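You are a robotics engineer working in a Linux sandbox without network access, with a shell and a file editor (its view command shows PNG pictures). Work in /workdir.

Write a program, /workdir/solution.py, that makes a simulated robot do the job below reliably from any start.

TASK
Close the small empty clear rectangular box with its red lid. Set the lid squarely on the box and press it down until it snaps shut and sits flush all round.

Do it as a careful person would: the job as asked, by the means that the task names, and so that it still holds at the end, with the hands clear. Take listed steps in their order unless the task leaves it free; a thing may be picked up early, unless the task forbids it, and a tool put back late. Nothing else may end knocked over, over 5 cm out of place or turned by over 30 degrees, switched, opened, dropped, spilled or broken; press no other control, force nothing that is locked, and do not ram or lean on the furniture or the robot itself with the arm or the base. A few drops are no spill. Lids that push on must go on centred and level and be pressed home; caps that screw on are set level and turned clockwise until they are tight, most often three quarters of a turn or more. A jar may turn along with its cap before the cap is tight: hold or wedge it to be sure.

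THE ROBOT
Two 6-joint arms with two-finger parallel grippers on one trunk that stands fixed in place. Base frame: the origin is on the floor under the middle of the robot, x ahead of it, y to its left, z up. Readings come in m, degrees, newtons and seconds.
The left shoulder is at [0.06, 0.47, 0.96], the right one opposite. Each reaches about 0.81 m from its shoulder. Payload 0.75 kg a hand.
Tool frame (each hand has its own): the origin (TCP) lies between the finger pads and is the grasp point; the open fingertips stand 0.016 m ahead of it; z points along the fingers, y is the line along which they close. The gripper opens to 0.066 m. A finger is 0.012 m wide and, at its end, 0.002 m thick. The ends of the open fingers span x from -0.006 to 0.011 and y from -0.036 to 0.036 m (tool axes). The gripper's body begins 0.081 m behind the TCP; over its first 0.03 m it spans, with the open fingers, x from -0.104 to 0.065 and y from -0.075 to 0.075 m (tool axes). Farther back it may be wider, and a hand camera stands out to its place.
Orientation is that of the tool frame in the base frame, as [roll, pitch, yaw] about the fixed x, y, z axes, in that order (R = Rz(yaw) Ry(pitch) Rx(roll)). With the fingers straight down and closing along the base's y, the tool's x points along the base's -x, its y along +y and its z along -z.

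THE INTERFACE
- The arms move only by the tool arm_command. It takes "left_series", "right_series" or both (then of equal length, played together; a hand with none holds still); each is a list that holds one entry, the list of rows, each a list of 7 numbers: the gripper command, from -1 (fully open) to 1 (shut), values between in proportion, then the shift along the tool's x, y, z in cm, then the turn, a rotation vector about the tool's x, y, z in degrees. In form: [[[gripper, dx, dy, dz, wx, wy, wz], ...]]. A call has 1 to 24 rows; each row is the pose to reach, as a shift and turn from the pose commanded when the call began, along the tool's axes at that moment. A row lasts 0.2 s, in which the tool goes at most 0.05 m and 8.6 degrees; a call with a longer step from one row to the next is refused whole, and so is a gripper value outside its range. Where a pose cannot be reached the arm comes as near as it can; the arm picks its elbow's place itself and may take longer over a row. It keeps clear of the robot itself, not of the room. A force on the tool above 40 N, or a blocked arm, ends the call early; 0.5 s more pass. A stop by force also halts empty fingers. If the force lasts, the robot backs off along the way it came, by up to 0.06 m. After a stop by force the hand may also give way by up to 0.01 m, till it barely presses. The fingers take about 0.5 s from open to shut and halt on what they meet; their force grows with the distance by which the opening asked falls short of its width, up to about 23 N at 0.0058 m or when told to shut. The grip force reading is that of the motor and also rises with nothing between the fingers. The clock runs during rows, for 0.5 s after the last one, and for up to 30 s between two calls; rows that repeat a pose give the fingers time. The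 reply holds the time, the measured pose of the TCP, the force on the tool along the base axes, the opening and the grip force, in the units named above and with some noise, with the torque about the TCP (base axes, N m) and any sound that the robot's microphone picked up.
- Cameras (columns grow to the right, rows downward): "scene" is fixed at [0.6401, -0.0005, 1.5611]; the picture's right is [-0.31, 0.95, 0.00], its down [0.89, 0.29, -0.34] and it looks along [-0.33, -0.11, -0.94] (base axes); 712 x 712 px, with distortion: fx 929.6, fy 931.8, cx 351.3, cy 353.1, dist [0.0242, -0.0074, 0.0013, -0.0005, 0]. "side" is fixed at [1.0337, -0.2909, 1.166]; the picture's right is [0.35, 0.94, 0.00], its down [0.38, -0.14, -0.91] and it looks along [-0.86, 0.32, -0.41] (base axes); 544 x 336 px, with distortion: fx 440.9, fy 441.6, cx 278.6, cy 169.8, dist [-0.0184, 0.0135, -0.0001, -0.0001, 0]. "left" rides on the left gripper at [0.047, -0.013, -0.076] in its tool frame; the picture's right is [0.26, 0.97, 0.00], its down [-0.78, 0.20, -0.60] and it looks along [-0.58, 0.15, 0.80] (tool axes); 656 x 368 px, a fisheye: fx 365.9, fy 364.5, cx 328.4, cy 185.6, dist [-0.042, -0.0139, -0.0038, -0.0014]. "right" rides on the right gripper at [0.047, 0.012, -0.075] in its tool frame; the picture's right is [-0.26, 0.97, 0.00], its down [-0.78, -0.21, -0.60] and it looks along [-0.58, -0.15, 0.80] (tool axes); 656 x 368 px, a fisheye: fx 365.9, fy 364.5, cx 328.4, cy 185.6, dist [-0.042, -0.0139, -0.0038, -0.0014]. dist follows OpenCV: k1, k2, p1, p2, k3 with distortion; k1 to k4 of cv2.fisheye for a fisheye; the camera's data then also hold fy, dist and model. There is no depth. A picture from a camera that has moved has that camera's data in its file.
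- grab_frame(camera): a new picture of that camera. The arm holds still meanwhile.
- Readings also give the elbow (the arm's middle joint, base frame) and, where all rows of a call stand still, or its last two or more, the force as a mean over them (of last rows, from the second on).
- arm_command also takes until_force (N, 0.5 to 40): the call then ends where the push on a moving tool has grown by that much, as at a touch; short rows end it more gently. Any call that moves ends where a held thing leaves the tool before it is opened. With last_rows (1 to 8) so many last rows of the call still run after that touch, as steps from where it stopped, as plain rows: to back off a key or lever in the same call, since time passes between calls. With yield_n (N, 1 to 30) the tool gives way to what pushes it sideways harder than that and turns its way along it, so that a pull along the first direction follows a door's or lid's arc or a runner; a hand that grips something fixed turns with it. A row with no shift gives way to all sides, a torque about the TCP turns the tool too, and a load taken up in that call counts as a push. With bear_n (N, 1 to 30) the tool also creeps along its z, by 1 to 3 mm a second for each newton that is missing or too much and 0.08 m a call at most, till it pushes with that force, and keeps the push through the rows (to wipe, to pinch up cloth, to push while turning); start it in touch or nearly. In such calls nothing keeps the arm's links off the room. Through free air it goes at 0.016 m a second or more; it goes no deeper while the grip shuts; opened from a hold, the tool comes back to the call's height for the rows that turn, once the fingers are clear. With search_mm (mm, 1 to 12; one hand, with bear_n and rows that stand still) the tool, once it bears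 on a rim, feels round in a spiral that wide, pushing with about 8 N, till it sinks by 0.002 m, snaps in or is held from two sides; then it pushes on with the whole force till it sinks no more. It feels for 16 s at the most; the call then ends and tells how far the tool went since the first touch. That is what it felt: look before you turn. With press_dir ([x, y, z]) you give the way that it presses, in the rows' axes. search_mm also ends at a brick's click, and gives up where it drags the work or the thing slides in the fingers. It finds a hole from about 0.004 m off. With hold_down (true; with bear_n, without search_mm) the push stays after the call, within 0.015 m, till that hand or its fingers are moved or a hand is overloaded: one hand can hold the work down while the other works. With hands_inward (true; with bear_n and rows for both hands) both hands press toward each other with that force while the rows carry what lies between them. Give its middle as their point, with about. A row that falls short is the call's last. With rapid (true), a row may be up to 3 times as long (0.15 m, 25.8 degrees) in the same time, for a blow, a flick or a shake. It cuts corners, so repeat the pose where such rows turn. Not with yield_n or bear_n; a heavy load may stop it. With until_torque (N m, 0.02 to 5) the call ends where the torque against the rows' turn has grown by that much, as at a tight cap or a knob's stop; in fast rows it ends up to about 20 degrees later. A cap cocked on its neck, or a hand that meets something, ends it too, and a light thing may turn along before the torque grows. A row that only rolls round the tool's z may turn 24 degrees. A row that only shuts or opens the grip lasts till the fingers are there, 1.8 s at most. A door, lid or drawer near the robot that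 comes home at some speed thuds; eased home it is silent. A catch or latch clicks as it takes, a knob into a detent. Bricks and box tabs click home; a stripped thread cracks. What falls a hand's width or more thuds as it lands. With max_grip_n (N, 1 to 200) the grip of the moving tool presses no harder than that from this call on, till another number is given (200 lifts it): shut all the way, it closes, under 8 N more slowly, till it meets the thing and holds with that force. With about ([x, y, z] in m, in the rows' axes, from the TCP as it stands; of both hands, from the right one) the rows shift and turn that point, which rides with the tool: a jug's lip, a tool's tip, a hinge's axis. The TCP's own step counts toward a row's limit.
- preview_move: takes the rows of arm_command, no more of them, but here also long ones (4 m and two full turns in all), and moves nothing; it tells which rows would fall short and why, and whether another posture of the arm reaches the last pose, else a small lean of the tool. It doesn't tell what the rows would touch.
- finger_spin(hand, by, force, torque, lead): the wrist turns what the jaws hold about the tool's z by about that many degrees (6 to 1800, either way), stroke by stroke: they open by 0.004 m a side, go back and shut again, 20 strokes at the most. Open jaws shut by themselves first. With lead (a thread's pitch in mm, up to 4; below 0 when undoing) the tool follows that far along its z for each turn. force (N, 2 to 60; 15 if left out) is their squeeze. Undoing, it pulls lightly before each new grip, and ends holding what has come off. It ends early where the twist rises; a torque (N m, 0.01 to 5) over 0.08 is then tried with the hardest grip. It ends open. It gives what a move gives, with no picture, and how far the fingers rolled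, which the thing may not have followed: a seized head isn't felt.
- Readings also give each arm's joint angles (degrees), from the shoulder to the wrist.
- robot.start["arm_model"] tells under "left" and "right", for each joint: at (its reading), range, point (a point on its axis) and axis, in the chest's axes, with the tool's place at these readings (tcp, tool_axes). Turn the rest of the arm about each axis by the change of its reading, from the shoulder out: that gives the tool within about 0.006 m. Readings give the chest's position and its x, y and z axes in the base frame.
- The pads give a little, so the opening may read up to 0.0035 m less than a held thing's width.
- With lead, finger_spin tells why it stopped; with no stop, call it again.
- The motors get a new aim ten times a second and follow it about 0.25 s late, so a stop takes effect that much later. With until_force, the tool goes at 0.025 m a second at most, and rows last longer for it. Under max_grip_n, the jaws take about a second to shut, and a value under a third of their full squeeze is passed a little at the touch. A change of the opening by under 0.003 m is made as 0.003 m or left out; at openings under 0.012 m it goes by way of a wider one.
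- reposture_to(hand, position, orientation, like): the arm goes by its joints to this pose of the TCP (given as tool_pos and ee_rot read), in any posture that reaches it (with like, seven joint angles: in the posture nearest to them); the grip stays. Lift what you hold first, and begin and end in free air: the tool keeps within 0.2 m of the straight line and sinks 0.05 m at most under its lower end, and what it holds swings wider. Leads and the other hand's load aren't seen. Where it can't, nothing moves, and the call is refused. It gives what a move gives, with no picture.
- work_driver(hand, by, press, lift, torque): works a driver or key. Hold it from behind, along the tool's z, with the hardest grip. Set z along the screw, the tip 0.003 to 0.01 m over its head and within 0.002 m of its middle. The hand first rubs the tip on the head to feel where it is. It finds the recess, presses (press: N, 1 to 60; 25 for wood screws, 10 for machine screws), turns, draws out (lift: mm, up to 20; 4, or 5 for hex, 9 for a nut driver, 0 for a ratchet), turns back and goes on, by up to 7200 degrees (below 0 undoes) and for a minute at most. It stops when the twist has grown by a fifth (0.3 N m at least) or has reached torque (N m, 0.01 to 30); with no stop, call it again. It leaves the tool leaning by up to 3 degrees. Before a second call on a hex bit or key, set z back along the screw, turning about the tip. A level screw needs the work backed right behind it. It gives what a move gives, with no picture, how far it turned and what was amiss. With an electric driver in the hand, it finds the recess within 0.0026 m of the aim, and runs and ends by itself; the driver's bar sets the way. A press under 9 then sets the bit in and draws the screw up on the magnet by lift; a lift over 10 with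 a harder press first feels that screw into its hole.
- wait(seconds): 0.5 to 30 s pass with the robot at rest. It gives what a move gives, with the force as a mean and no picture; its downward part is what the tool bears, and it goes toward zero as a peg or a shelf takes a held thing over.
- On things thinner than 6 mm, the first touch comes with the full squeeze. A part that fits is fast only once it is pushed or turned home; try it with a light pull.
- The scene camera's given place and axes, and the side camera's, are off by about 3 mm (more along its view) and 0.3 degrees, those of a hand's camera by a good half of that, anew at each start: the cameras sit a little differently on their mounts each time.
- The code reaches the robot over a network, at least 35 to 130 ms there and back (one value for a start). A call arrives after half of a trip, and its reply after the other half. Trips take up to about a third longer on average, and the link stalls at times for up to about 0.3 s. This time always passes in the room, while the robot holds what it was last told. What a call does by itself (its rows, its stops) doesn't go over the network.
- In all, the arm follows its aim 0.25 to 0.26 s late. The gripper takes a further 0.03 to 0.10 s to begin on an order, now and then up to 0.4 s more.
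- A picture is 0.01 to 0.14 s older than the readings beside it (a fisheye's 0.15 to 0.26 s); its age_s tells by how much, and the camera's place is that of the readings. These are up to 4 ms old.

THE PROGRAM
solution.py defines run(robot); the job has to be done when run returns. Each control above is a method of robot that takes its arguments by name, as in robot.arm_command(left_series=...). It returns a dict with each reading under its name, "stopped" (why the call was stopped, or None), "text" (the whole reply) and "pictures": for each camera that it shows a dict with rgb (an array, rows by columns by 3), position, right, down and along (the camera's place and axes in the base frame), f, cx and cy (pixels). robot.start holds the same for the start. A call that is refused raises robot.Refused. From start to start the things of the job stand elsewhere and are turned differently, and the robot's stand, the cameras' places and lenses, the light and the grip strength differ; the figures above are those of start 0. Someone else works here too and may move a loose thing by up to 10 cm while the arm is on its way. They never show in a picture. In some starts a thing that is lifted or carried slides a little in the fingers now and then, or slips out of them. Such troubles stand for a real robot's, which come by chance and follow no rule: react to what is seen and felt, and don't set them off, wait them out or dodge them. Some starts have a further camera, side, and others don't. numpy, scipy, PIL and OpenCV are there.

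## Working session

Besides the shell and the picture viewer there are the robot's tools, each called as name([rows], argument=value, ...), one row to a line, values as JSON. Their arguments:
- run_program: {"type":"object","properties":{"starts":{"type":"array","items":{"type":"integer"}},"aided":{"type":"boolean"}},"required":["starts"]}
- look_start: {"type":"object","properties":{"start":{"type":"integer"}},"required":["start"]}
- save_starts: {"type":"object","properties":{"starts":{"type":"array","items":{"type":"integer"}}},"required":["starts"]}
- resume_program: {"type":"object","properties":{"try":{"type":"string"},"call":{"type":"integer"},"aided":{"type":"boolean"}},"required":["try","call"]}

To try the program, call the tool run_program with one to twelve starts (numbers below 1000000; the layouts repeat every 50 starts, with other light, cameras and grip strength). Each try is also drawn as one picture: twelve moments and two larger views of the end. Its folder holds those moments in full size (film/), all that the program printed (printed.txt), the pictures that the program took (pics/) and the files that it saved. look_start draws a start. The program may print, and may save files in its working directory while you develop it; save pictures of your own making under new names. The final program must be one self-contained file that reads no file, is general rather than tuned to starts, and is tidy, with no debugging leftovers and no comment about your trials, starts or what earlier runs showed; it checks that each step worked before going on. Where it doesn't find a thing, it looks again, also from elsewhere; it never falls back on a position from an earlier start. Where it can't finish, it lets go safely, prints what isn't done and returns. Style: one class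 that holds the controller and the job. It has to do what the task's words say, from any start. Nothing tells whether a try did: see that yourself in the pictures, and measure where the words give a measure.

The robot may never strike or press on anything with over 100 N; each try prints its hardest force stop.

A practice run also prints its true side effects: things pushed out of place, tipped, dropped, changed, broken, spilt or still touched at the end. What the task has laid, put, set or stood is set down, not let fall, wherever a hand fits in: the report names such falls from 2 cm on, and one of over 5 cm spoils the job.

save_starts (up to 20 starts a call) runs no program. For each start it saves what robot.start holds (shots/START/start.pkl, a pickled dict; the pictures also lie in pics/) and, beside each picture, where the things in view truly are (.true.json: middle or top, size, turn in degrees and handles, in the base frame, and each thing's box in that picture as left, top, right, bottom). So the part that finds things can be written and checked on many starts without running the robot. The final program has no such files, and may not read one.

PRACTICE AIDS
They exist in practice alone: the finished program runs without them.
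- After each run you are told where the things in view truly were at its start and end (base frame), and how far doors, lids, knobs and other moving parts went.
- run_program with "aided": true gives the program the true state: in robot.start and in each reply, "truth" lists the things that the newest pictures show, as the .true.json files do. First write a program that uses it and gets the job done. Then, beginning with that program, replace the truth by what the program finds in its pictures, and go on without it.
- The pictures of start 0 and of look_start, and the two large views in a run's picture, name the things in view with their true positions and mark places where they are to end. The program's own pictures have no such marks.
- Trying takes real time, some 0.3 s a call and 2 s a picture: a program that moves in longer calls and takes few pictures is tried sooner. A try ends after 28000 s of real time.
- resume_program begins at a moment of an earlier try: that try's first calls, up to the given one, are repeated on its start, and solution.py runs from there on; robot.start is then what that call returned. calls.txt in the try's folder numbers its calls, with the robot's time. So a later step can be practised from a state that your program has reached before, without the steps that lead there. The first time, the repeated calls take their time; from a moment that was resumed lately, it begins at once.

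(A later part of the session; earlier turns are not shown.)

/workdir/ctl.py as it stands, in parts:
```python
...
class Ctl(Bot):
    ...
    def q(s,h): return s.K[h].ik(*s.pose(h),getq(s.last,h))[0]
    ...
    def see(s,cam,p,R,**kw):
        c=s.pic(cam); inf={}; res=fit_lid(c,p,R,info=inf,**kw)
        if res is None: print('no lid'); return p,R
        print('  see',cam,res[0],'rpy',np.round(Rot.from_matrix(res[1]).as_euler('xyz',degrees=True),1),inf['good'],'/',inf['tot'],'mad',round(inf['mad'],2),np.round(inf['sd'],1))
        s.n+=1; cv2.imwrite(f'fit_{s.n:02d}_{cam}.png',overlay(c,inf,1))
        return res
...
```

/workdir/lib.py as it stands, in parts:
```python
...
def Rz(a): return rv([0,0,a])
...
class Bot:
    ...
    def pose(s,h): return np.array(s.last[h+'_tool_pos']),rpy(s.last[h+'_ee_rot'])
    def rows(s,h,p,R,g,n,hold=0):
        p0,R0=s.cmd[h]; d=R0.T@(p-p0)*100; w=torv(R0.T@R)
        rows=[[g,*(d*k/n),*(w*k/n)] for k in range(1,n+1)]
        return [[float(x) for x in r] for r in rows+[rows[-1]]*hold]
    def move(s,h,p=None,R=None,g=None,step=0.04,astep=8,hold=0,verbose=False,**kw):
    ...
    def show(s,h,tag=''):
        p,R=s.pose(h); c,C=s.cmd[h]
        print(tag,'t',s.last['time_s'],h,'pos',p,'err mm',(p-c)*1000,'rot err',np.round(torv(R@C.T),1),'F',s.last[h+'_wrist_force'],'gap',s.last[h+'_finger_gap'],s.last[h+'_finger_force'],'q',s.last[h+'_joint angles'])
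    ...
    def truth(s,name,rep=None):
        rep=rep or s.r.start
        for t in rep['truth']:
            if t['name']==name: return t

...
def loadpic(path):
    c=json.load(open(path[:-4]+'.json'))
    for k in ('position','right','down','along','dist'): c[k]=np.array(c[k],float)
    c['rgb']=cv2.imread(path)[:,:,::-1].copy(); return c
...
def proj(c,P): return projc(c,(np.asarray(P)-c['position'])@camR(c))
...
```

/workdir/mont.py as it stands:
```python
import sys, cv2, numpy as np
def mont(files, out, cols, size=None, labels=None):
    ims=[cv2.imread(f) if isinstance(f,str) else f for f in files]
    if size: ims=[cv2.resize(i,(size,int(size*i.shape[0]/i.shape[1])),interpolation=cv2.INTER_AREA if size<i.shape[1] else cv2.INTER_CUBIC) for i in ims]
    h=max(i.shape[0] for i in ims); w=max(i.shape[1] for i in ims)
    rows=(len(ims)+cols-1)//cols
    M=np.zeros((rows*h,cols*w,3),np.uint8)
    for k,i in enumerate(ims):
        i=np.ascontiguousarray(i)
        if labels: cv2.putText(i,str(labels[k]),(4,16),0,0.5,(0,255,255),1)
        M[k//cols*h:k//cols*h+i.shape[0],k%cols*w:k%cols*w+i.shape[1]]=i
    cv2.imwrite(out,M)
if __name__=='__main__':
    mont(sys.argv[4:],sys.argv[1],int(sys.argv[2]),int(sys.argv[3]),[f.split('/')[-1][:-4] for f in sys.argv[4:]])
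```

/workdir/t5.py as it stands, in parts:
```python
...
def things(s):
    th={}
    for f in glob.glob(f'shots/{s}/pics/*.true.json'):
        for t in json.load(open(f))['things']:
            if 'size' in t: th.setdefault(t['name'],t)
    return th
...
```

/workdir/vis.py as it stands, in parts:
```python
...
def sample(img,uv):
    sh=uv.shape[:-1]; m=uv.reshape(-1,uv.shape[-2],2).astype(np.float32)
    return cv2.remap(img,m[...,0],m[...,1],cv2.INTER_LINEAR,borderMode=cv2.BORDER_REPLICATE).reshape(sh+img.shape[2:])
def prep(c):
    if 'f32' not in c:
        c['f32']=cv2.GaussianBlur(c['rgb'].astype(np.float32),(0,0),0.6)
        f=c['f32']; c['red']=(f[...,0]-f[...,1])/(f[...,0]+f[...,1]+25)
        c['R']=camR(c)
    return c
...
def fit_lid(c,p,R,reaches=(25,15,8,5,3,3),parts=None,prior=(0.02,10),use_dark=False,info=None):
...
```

View /workdir/v/a.png

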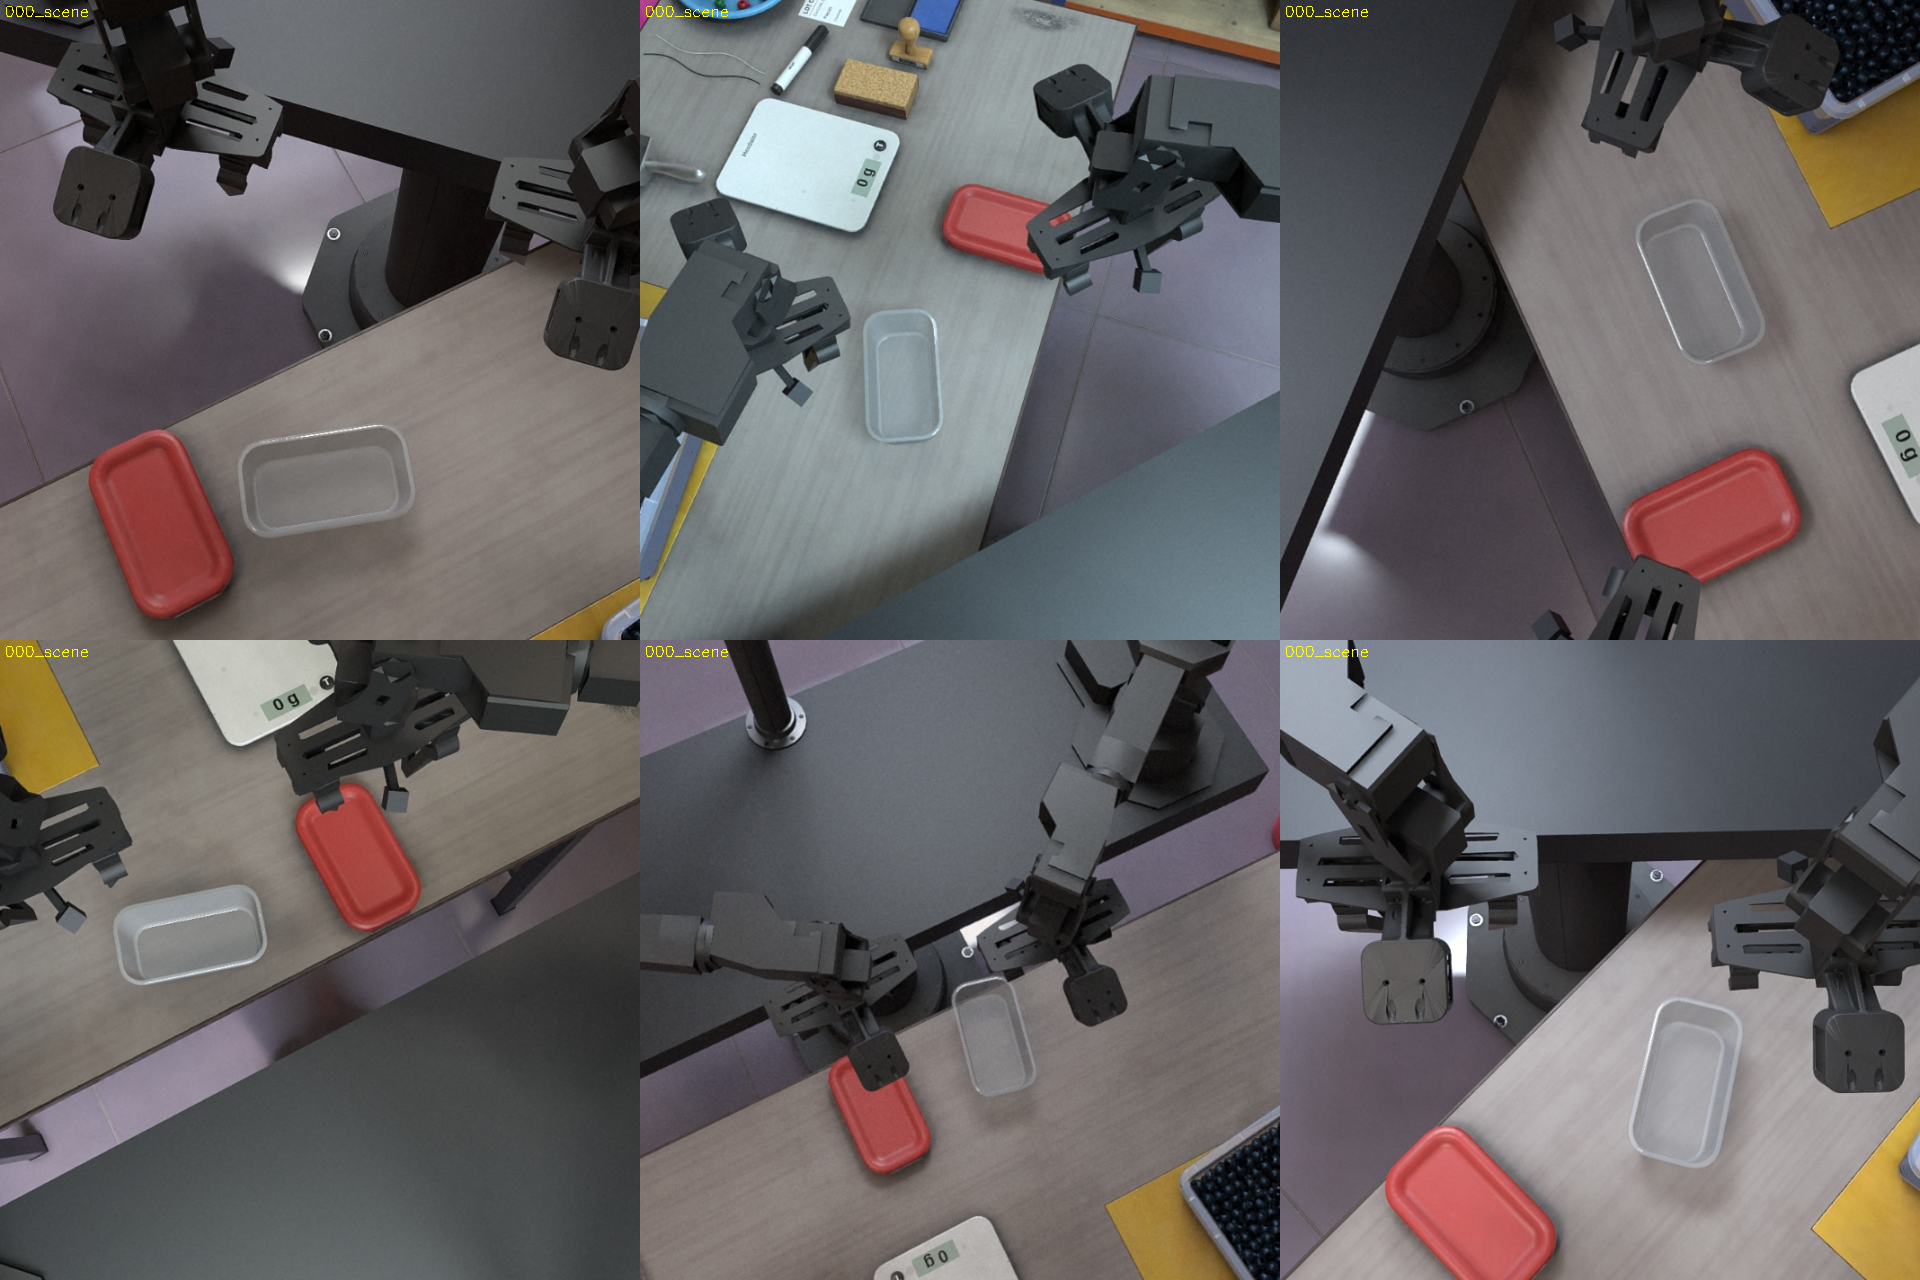

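```bash
cd /workdir; ls runs/008_start2/pics runs/008_start2 runs/009_start2/pics; cat runs/008_start2/printed.txt | head -80
```

```text
runs/008_start2:
calls.txt
film
film.png
fit_01_right.png
fit_02_scene.png
fit_03_scene.png
fit_04_scene.png
fit_05_scene.png
pics
printed.txt
solution.py

runs/008_start2/pics:
033_right.json
033_right.png
040_scene.json
040_scene.png
043_scene.json
043_scene.png
048_scene.json
048_scene.png
053_scene.json
053_scene.png
054_right.json
054_right.png
055_side.json
055_side.png
057_right.json
057_right.png
059_right.json
059_right.png
061_right.json
061_right.png
064_right.json
064_right.png
066_right.json
066_right.png
067_side.json
067_side.png
069_right.json
069_right.png
070_side.json
070_side.png
071_scene.json
071_scene.png

runs/009_start2/pics:
075_right.json
075_right.png
077_right.json
077_right.png
095_side.json
095_side.png
098_side.json
098_side.png
dict_keys(['stopped', 'text', 'time_s', 'left_tool_pos', 'left_ee_rot', 'left_wrist_force', 'left_mean force', 'left_ft_torque', 'left_finger_gap', 'left_finger_force', 'left_joint angles', 'left_elbow', 'right_tool_pos', 'right_ee_rot', 'right_wrist_force', 'right_mean force', 'right_ft_torque', 'right_finger_gap', 'right_finger_force', 'right_joint angles', 'right_elbow', 'chest position', 'chest axes', 'truth', 'pictures', 'arm_model'])
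  see right [ 0.461  -0.1894  0.7754] rpy [-1.   2.4 40.8] 59 / 97 mad 0.09 [0.4 0.3 0.2 0.2 0.1 0.2]
goto right 1 err [ 0.5367 -1.0256  4.6149] [ 0.  -0.5 -0.1] q [ 36.  12. 121.   4.  19.  -5.] F [0.9, -0.9, -10.4] gap 0.0486 32.6
goto right 4 err [ 0.5367 -0.6256 -0.8851] [-0.4 -0.1  0.1] q [ 59.  35.  84. -16.  35.  31.] F [10.7, 14.9, -5.4] gap 0.0486 33.3
  TRUE sample box [0.453, 0.059, 0.75] -142.0 tilt 0 [0.72, 0.781]
  TRUE lid [0.459, 0.053, 0.838] -143.0 tilt 4 [0.823, 0.853]
  see scene [0.4617 0.0495 0.8358] rpy [-0.4  3.7 36.8] 128 / 171 mad 0.1 [0.2 0.2 1.  1.  1.  0.1]
goto right 2 err [ 0.7058 -0.4794  0.379 ] [-0.3 -0.4  0.1] q [ 60.  36.  89. -23.  27.  38.] F [1.4, 2.4, 5.0] gap 0.0486 32.6
  TRUE sample box [0.453, 0.059, 0.75] -142.0 tilt 0 [0.72, 0.781]
  TRUE lid [0.454, 0.059, 0.821] -142.0 tilt 1 [0.812, 0.83]
  see scene [0.4565 0.0565 0.8182] rpy [ 1.5 -0.9 38.1] 129 / 172 mad 0.07 [0.2 0.3 1.  1.4 1.4 0.1]
goto right 4 err [1.9669 0.0663 0.2269] [-0.1 -0.4  0.4] q [ 60.  38.  88. -24.  27.  39.] F [-7.5, -11.2, 4.5] gap 0.0486 32.8
  TRUE sample box [0.453, 0.059, 0.75] -142.0 tilt 0 [0.72, 0.781]
  TRUE lid [0.454, 0.06, 0.81] -142.0 tilt 2 [0.799, 0.821]
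  see scene [0.4566 0.0565 0.8084] rpy [-0.6 -0.8 38.3] 131 / 171 mad 0.11 [0.2 0.3 1.3 1.4 1.1 0.1]
goto right 4 err [2.2571 0.352  2.3393] [-0.  -0.6  0.2] q [ 60.  38.  87. -22.  28.  38.] F [4.3, 9.5, -7.7] gap 0.0486 33.2
  TRUE sample box [0.453, 0.059, 0.75] -142.0 tilt 0 [0.72, 0.781]
  TRUE lid [0.453, 0.059, 0.811] -142.0 tilt 2 [0.8, 0.823]
  see scene [0.4556 0.0559 0.8088] rpy [ 0.5 -1.3 37.9] 131 / 172 mad 0.12 [0.2 0.2 1.  1.2 1.3 0.1]
goto right 1 err [ 1.6485 -0.1855  4.5939] [-0.1 -0.4 -0.2] q [ 60.  38.  86. -21.  30.  36.] F [-9.0, -15.3, 1.9] gap 0.0486 33.0
  TRUE sample box [0.453, 0.059, 0.75] -142.0 tilt 0 [0.72, 0.781]
  TRUE lid [0.453, 0.058, 0.806] -143.0 tilt 4 [0.792, 0.821]
goto right 1 err [1.8485 1.6145 6.6939] [ 0.3 -0.7  0. ] q [ 60.  39.  86. -21.  29.  37.] F [1.6, 4.2, 6.0] gap 0.0486 33.0
  TRUE sample box [0.453, 0.059, 0.75] -142.0 tilt 0 [0.72, 0.781]
  TRUE lid [0.453, 0.06, 0.805] -142.0 tilt 3 [0.791, 0.819]
goto right 1 err [1.9485 1.6145 6.6939] [ 0.2 -0.7  0.3] q [ 60.  39.  86. -22.  29.  37.] F [1.5, 3.7, 5.9] gap 0.0486 32.6
  TRUE sample box [0.453, 0.059, 0.75] -142.0 tilt 0 [0.72, 0.781]
  TRUE lid [0.453, 0.06, 0.801] -142.0 tilt 3 [0.787, 0.815]
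goto right 1 err [1.9485 1.6145 6.4939] [ 0.2 -0.8  0.3] q [ 60.  39.  86. -22.  28.  37.] F [0.8, 2.6, 5.1] gap 0.0486 33.0
  TRUE sample box [0.453, 0.059, 0.75] -142.0 tilt 0 [0.72, 0.781]
  TRUE lid [0.453, 0.06, 0.797] -142.0 tilt 3 [0.783, 0.811]
goto right 1 err [2.1485 1.5145 6.7939] [ 0.2 -0.8  0.4] q [ 60.  40.  86. -22.  28.  38.] F [2.3, 3.4, 5.9] gap 0.0486 32.6
  TRUE sample box [0.453, 0.059, 0.75] -142.0 tilt 0 [0.72, 0.781]
  TRUE lid [0.453, 0.061, 0.793] -142.0 tilt 3 [0.779, 0.807]
  TRUE sample box [0.453, 0.059, 0.75] -142.0 tilt 0 [0.72, 0.781]
  TRUE lid [0.453, 0.061, 0.787] -142.0 tilt 7 [0.768, 0.805]
```

```bash
cd /workdir; python3 mont.py v/a.png 2 900 runs/008_start2/pics/{054,057,059,061,064,069}_right.png; python3 mont.py v/b.png 3 640 runs/008_start2/pics/{040,053,071}_scene.png runs/008_start2/pics/{055,067,070}_side.png
```

```text
(no output)
```

View /workdir/v/a.png

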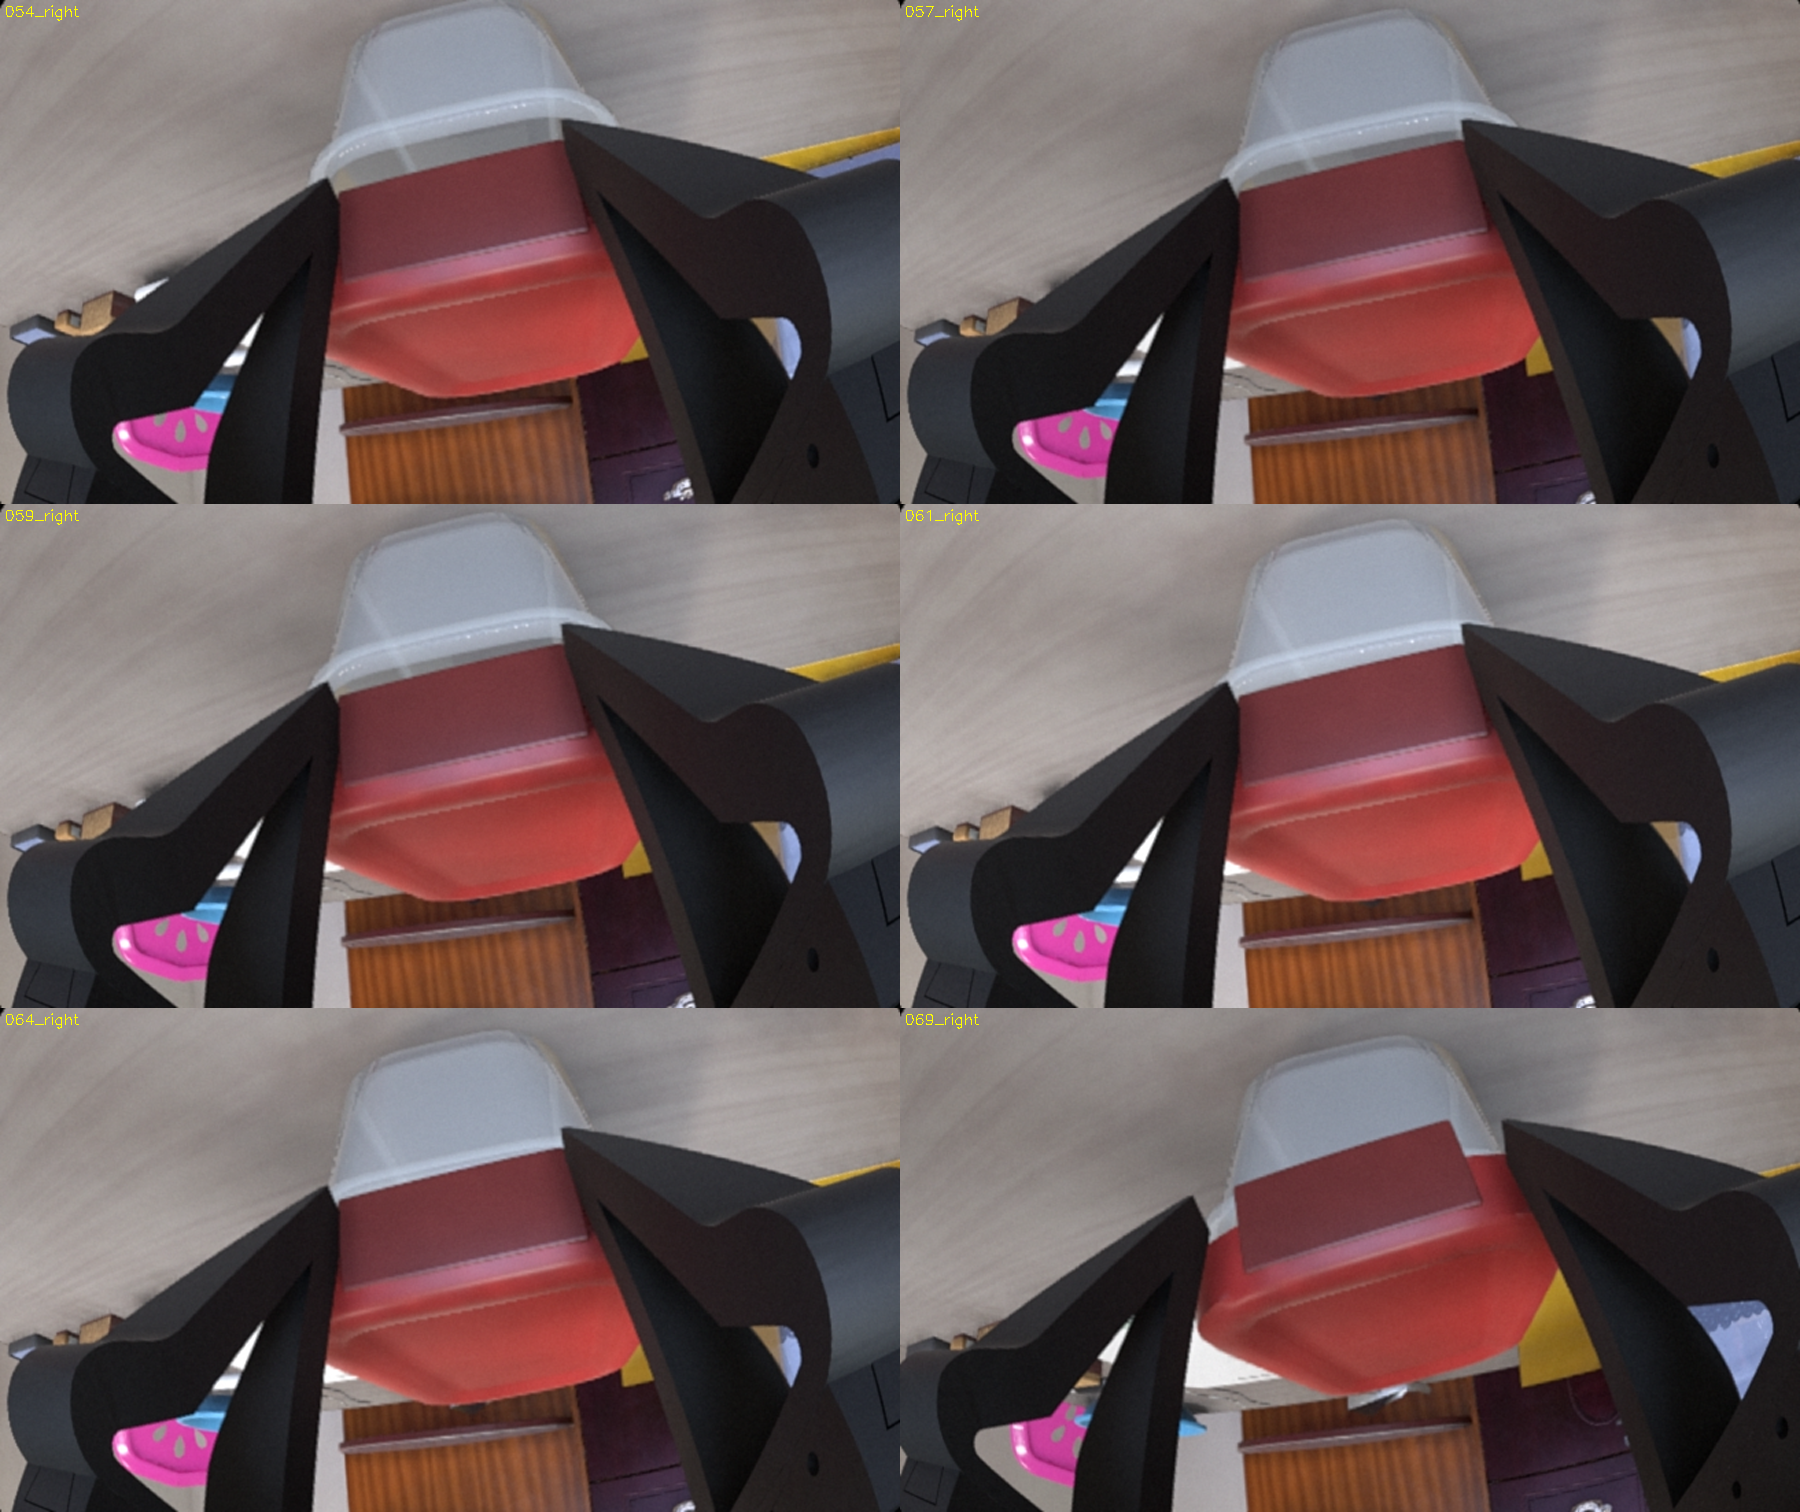

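View /workdir/v/b.png

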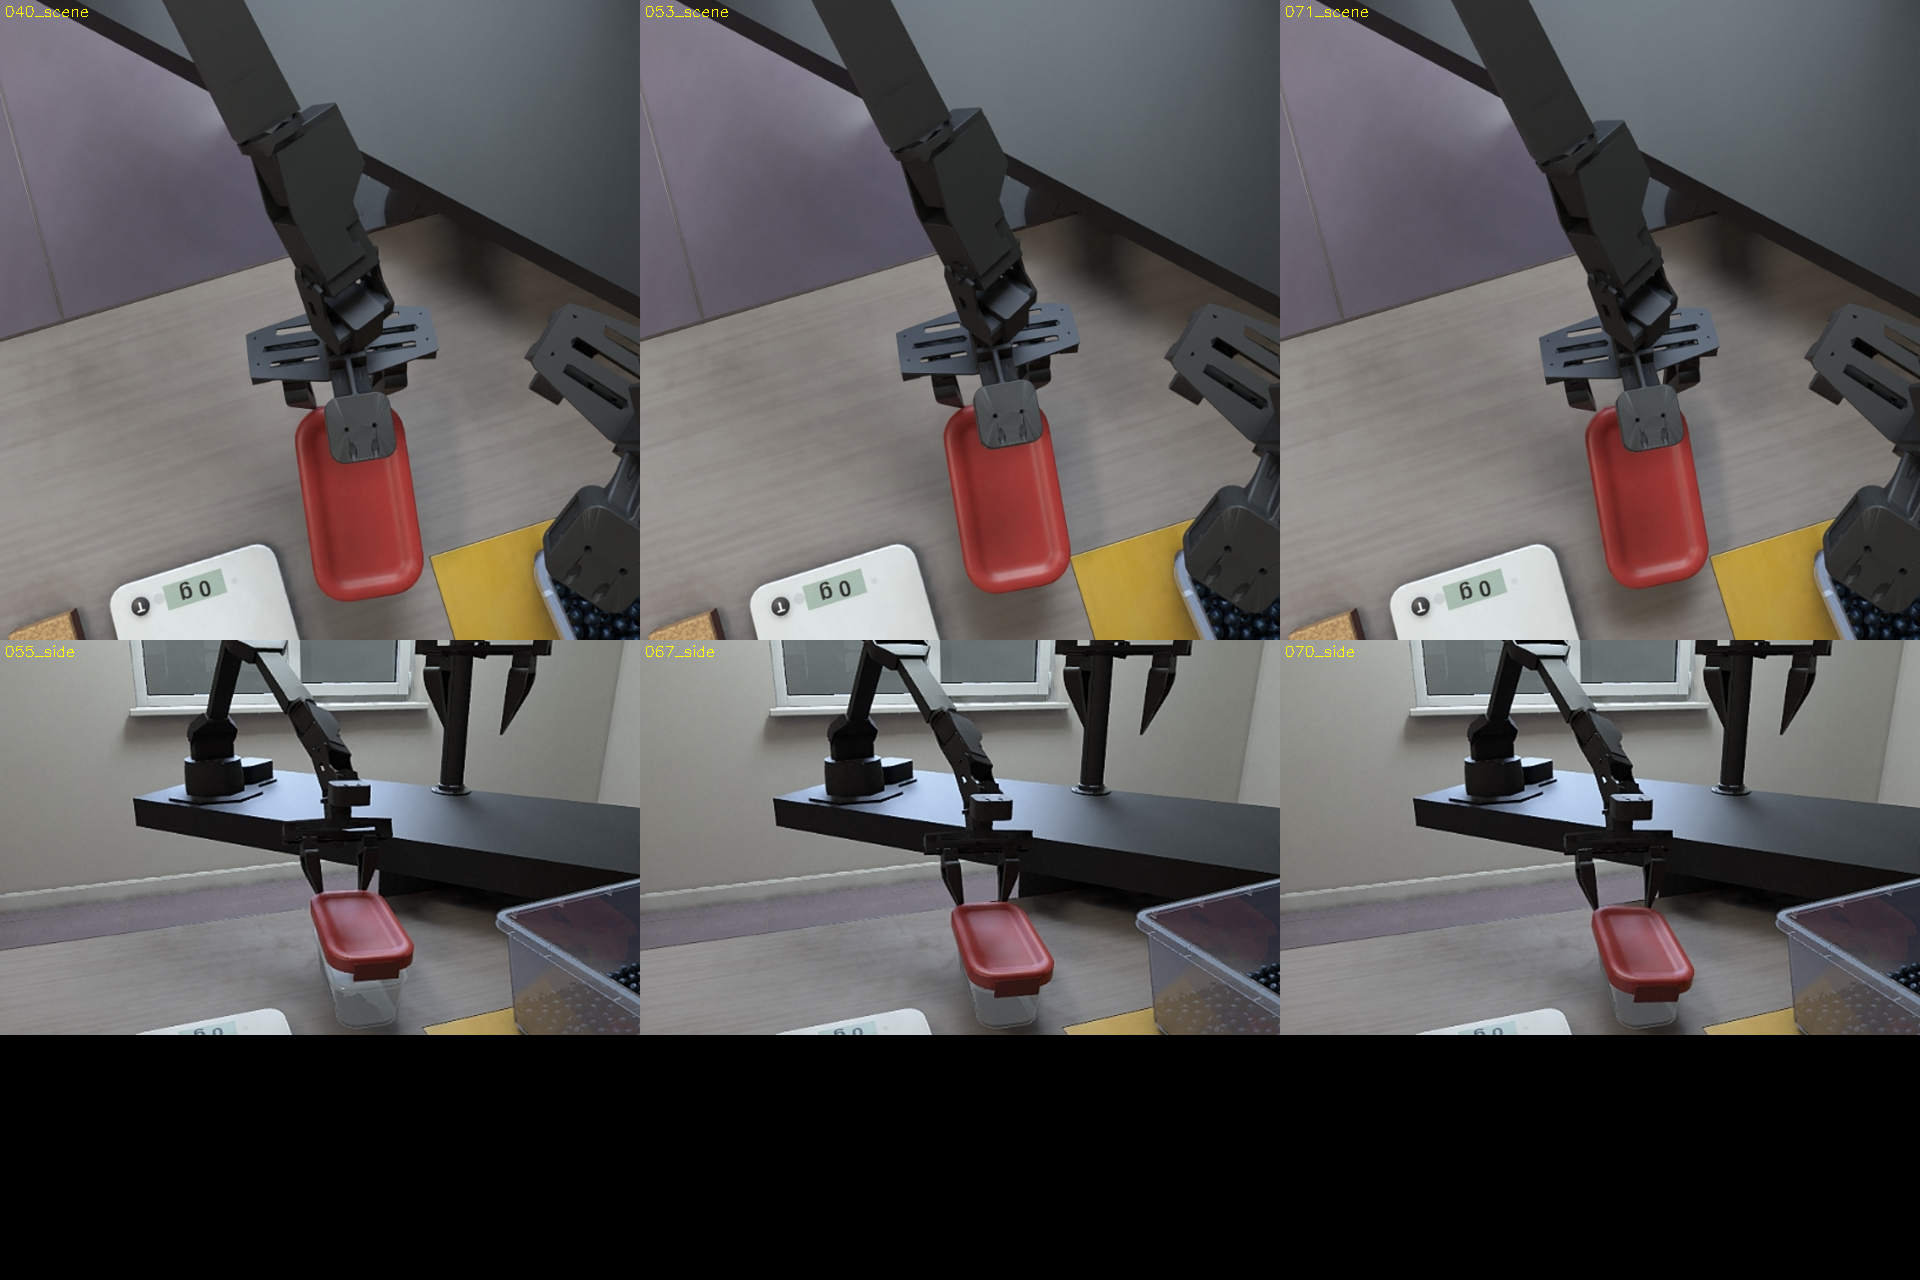

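```bash
cd /workdir; cat crop.py; cat > t6.py <<'E'
from vis import *; from mont import mont
ims=[]
for s in (0,3,6,7,14,22):
    f=f'shots/{s}/pics/000_scene.png'; c=loadpic(f)
    t=[t for t in json.load(open(f[:-4]+'.true.json'))['things'] if t['name']=='sample box'][0]
    u=proj(c,np.array(t['centre'])+[0,0,0.02]).astype(int)
    ims.append(cv2.resize(c['rgb'][u[1]-115:u[1]+115,u[0]-115:u[0]+115,::-1],None,fx=2.8,fy=2.8,interpolation=cv2.INTER_CUBIC))
mont(ims,'v/a.png',3)
im=cv2.imread('runs/008_start2/pics/054_right.png')[0:170,200:480]
cv2.imwrite('v/b.png',cv2.resize(im,None,fx=5,fy=5,interpolation=cv2.INTER_CUBIC))
E
python3 t6.py
```

```text
import json,cv2,numpy as np,sys
from mont import mont
def crop(s,cam,name,pad=15,size=500):
    im=cv2.imread(f'shots/{s}/pics/000_{cam}.png')
    for t in json.load(open(f'shots/{s}/pics/000_{cam}.true.json'))['things']:
        if t['name']==name and 'box' in t:
            l,tp,r,b=t['box']; w=max(r-l,b-tp)+2*pad; cx=(l+r)/2; cy=(tp+b)/2
            k=size/w
            M=np.array([[k,0,size/2-k*cx],[0,k,size/2-k*cy]])
            return cv2.warpAffine(im,M,(size,size),flags=cv2.INTER_CUBIC)
    return np.zeros((size,size,3),np.uint8)
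if __name__=='__main__':
    L=[(2,'side'),(4,'side'),(11,'side'),(7,'side'),(0,'scene'),(5,'scene'),(2,'right'),(7,'right'),(12,'side')]
    mont([crop(s,c,'lid') for s,c in L],'v/a.png',3,None,L)
```

View /workdir/v/a.png

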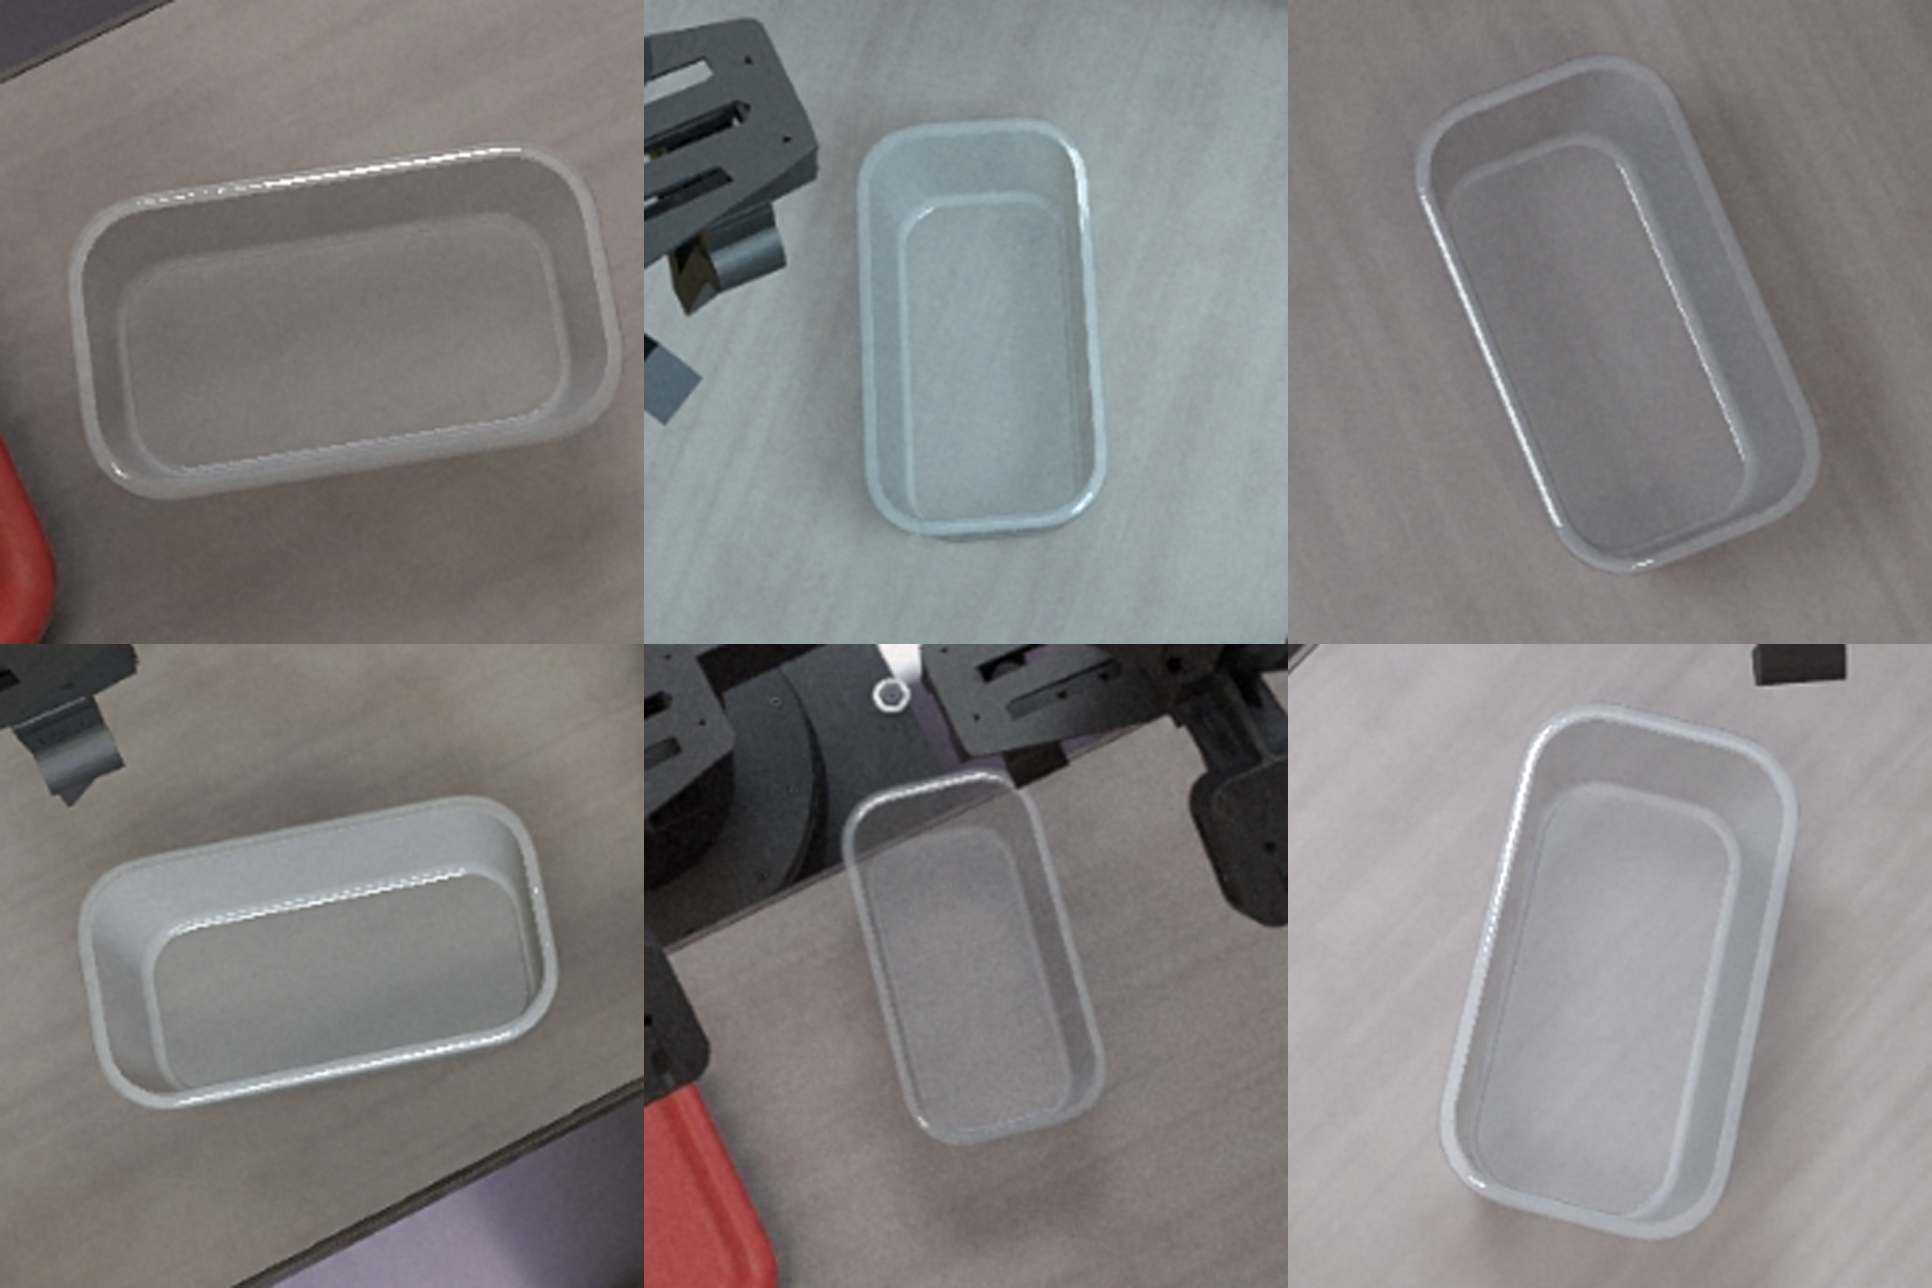

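View /workdir/v/b.png

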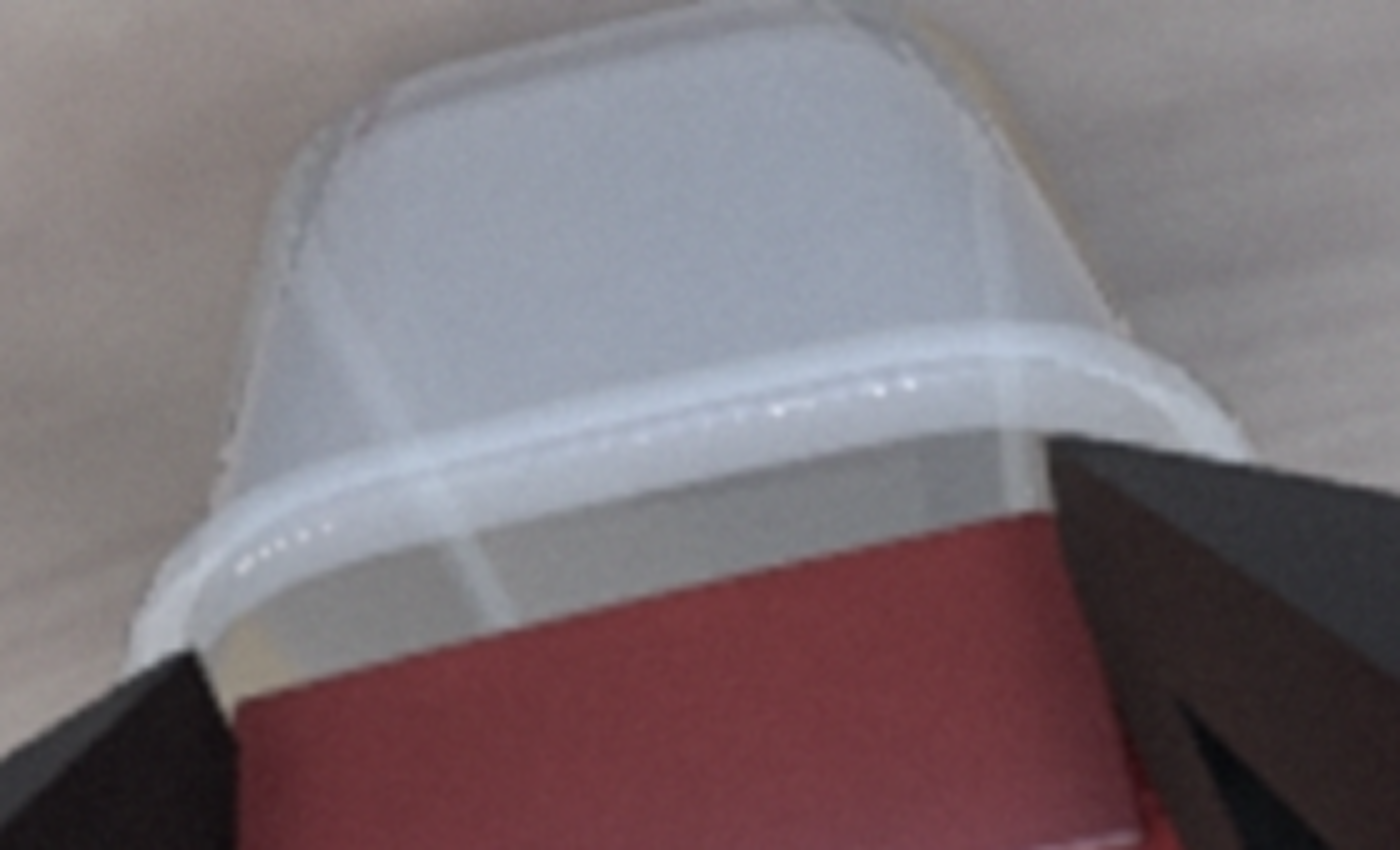

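```bash
cd /workdir; cat > box.py <<'E'
from vis import *
def ring(L,W,r,z,step):
    """points and outward normals round a rounded rectangle"""
    a,b=L/2-r,W/2-r; per=4*(a+b)+2*np.pi*r; n=4*int(round(per/step/4)); s=(np.arange(n//4)+0.5)*per/n
    t=np.clip((s-b)/r,0,np.pi/2); N=np.c_[np.cos(t),np.sin(t)]
    P=np.c_[a-np.maximum(s-b-r*np.pi/2,0),np.minimum(s,b)]+r*N
    f=lambda A:np.vstack([A,(A*[-1,1])[::-1],-A,(A*[1,-1])[::-1]])
    return np.c_[f(P),np.full(n,z)],np.c_[f(N),np.zeros(n)]
BX=dict(L=0.157,W=0.085,r=0.0235,z=0.0585,b=0.0025)
def search_box(c,table=0.72,res=0.002,top=3):
    prep(c); z=table+BX['z']
    X,Y=np.meshgrid(np.arange(0.1,0.85,res),np.arange(-0.5,0.55,res),indexing='ij')
    uv=proj(c,np.stack([X,Y,0*X+z],-1)); h,w=c['red'].shape
    seen=(uv[...,0]>1)&(uv[...,0]<w-2)&(uv[...,1]>1)&(uv[...,1]<h-2)
    I=sample(cv2.GaussianBlur(np.log(c['f32'][...,2]+20),(0,0),0.8),uv)
    I=np.ascontiguousarray(I); maps=[]
    sh=lambda d:cv2.warpAffine(I,np.float32([[1,0,-d[1]],[0,1,-d[0]]]),I.shape[::-1],borderMode=cv2.BORDER_REPLICATE)
    for k in range(24):
        n=np.array([np.cos(k*np.pi/12),np.sin(k*np.pi/12)])*0.005/res
        o=np.tanh((I-sh(n))/0.05); i=np.tanh((I-sh(-n))/0.05)
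        maps.append(((0.35*o+0.15*i+0.5*np.minimum(o,i))*seen).astype(np.float32))
    P,N=ring(BX['L'],BX['W'],BX['r'],0,0.007); m=int(0.09/res); H,W=I.shape
    best=np.full((H-2*m,W-2*m),-9,np.float32); arg=np.zeros_like(best)
    for yaw in np.arange(0,180,3):
        R=Rz(yaw); d=np.round((P@R.T)[:,:2]/res).astype(int); n=N@R.T
        ks=np.round(np.arctan2(n[:,1],n[:,0])*12/np.pi).astype(int)%24
        S=np.zeros_like(best)
        for (i,j),k in zip(d,ks): S+=maps[k][m+i:H-m+i,m+j:W-m+j]
        S/=len(P); arg[S>best]=yaw; best=np.maximum(best,S)
    out=[]
    for _ in range(top):
        i,j=np.unravel_index(best.argmax(),best.shape); out.append((best[i,j],X[i+m,j+m],Y[i+m,j+m],arg[i,j]))
        best[max(0,i-10):i+11,max(0,j-10):j+11]=-9
    return out
if __name__=='__main__':
    from t5 import things; import time
    for s in range(30):
        c=loadpic(f'shots/{s}/pics/000_scene.png'); t=things(s)['sample box']; t0=time.time(); o=search_box(c)
        print(s,np.round(c['position'],2),int(c['f']),c['rgb'].shape,np.round([x[0] for x in o],2),np.round((np.array(o[0][1:3])-t['centre'][:2])*1e3),(o[0][3]-t['yaw']+90)%180-90,round(time.time()-t0,2))
E
python3 box.py
```

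```text
0 [ 0.64 -0.    1.56] 929 (712, 712, 3) [0.86 0.35 0.32] [-5.  5.] 0.0 0.24
1 [ 0.33 -0.05  1.59] 835 (712, 712, 3) [0.57 0.31 0.28] [ 1. -2.] 0.0 0.22
2 [ 0.41 -0.02  1.62] 951 (712, 712, 3) [0.82 0.35 0.31] [ 3. -3.] 1.0 0.21
3 [0.14 0.1  1.57] 788 (712, 712, 3) [0.84 0.38 0.36] [-3. -4.] 1.0 0.19
4 [ 0.14 -0.08  1.56] 951 (712, 712, 3) [0.91 0.44 0.38] [ 4. -2.] -1.0 0.19
5 [ 0.39 -0.15  1.6 ] 951 (712, 712, 3) [0.94 0.43 0.33] [2. 3.] 1.0 0.2
6 [ 0.4  -0.16  1.61] 951 (712, 712, 3) [0.95 0.36 0.35] [-2.  2.] 0.0 0.2
7 [0.12 0.08 1.62] 874 (712, 712, 3) [0.61 0.33 0.31] [4. 0.] -2.0 0.19
8 [0.02 0.07 1.91] 951 (712, 712, 3) [0.54 0.32 0.28] [-7. -3.] 0.0 0.19
9 [0.07 0.02 1.95] 951 (712, 712, 3) [0.75 0.36 0.33] [-5. -2.] 0.0 0.19
10 [0.14 0.21 1.62] 861 (712, 712, 3) [0.73 0.3  0.3 ] [-6.  2.] -1.0 0.2
11 [ 0.37 -0.07  1.63] 854 (712, 712, 3) [0.54 0.34 0.3 ] [1. 3.] 0.0 0.21
12 [ 0.2  -0.04  1.61] 808 (712, 712, 3) [0.83 0.34 0.31] [-1.  0.] 0.0 0.21
13 [ 0.77 -0.14  1.88] 951 (712, 712, 3) [0.81 0.35 0.35] [ 3. -1.] 1.0 0.2
14 [ 0.54 -0.07  1.92] 951 (712, 712, 3) [0.81 0.43 0.37] [-4.  4.] 0.0 0.22
15 [0.19 0.08 1.58] 779 (712, 712, 3) [0.67 0.3  0.29] [-5. -4.] 1.0 0.2
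16 [0.25 0.05 1.55] 950 (712, 712, 3) [0.58 0.29 0.28] [-1. -2.] -2.0 0.22
17 [ 0.61 -0.01  1.59] 862 (712, 712, 3) [0.88 0.47 0.35] [-6. -1.] 0.0 0.2
18 [0.16 0.07 1.59] 844 (712, 712, 3) [0.69 0.31 0.24] [-1.  1.] 0.0 0.2
19 [ 0.56 -0.    1.61] 924 (712, 712, 3) [0.9  0.37 0.34] [-3. -2.] 0.0 0.19
20 [ 0.72 -0.25  1.91] 951 (712, 712, 3) [0.89 0.48 0.39] [-12.  -3.] 1.0 0.18
21 [0.12 0.08 1.56] 818 (712, 712, 3) [0.62 0.25 0.24] [-4. -1.] 1.0 0.21
22 [0.58 0.01 1.59] 931 (712, 712, 3) [0.96 0.42 0.41] [-1.  1.] 1.0 0.21
23 [ 0.76 -0.27  1.86] 951 (712, 712, 3) [0.75 0.42 0.38] [-7. -1.] 2.0 0.21
24 [ 0.32 -0.15  1.61] 728 (712, 712, 3) [0.87 0.49 0.36] [0. 2.] -1.0 0.22
25 [0.22 0.04 1.65] 846 (712, 712, 3) [0.62 0.38 0.32] [-4. -3.] 1.0 0.22
26 [ 0.2  -0.03  1.61] 772 (712, 712, 3) [0.86 0.54 0.33] [4. 3.] -1.0 0.22
27 [0.36 0.1  1.63] 721 (712, 712, 3) [0.9  0.32 0.31] [-3. -3.] 0.0 0.2
28 [0.14 0.19 1.6 ] 795 (712, 712, 3) [0.58 0.32 0.3 ] [-2. -1.] 0.0 0.22
29 [0.12 0.1  1.59] 743 (712, 712, 3) [0.64 0.31 0.27] [2. 1.] 0.0 0.22
```

```bash
cd /workdir; cat > solution.py <<'E'
import sys; sys.path.insert(0,'/workdir')
from ctl import *
def run(robot):
    b=Ctl(robot); h='right'; K=b.K[h]; print(K.lim, b.K['left'].lim)
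    t=b.truth('lid'); L=np.r_[t['centre'][:2],0.730]; Q=Rz((t['yaw']+90)%180-90)
    G=Q@rv([0,-28,0])@DOWN; p=L+Q@[-0.14,0,0.07]
    b.move('left',[0.33,0.45,1.0]); b.show('left')
    b.move(h,p+[0,0,0.08],G); b.move(h,p,G,hold=1); b.show(h)
    lp,lR=b.see(h,L,Q,reaches=(60,40,25,15,8,5,3,3))
    q0=K.ik(*b.cmd[h],b.q(h))[0]; rec=[]
    for j in range(6):
        for a in (1.5,3,2.25,1.5,0.75,0,-1.5,-0.75,0):
            a*=(0.4,1,0.7,0.7,0.7,0.7)[j]
            qc=q0+np.eye(6)[j]*a; b.move(h,*K.fk(qc),step=0.01,hold=1)
            c=b.pic(h); lp,lR=fit_lid(c,lp,lR)
            rec.append((j,a,qc,b.q(h),b.pose(h),lp,lR))
    pickle.dump((rec,L,Q,K),open('rec.pkl','wb'))
    for x in (0.30,0.26,0.22,0.18,0.14):
        for z in (0.80,0.9):
            print(x,z,robot.preview_move(right_series=[b.rows(h,np.array([x,-0.1,z]),DOWN,-1,1)])['text'])
E
```

```text
(no output)
```

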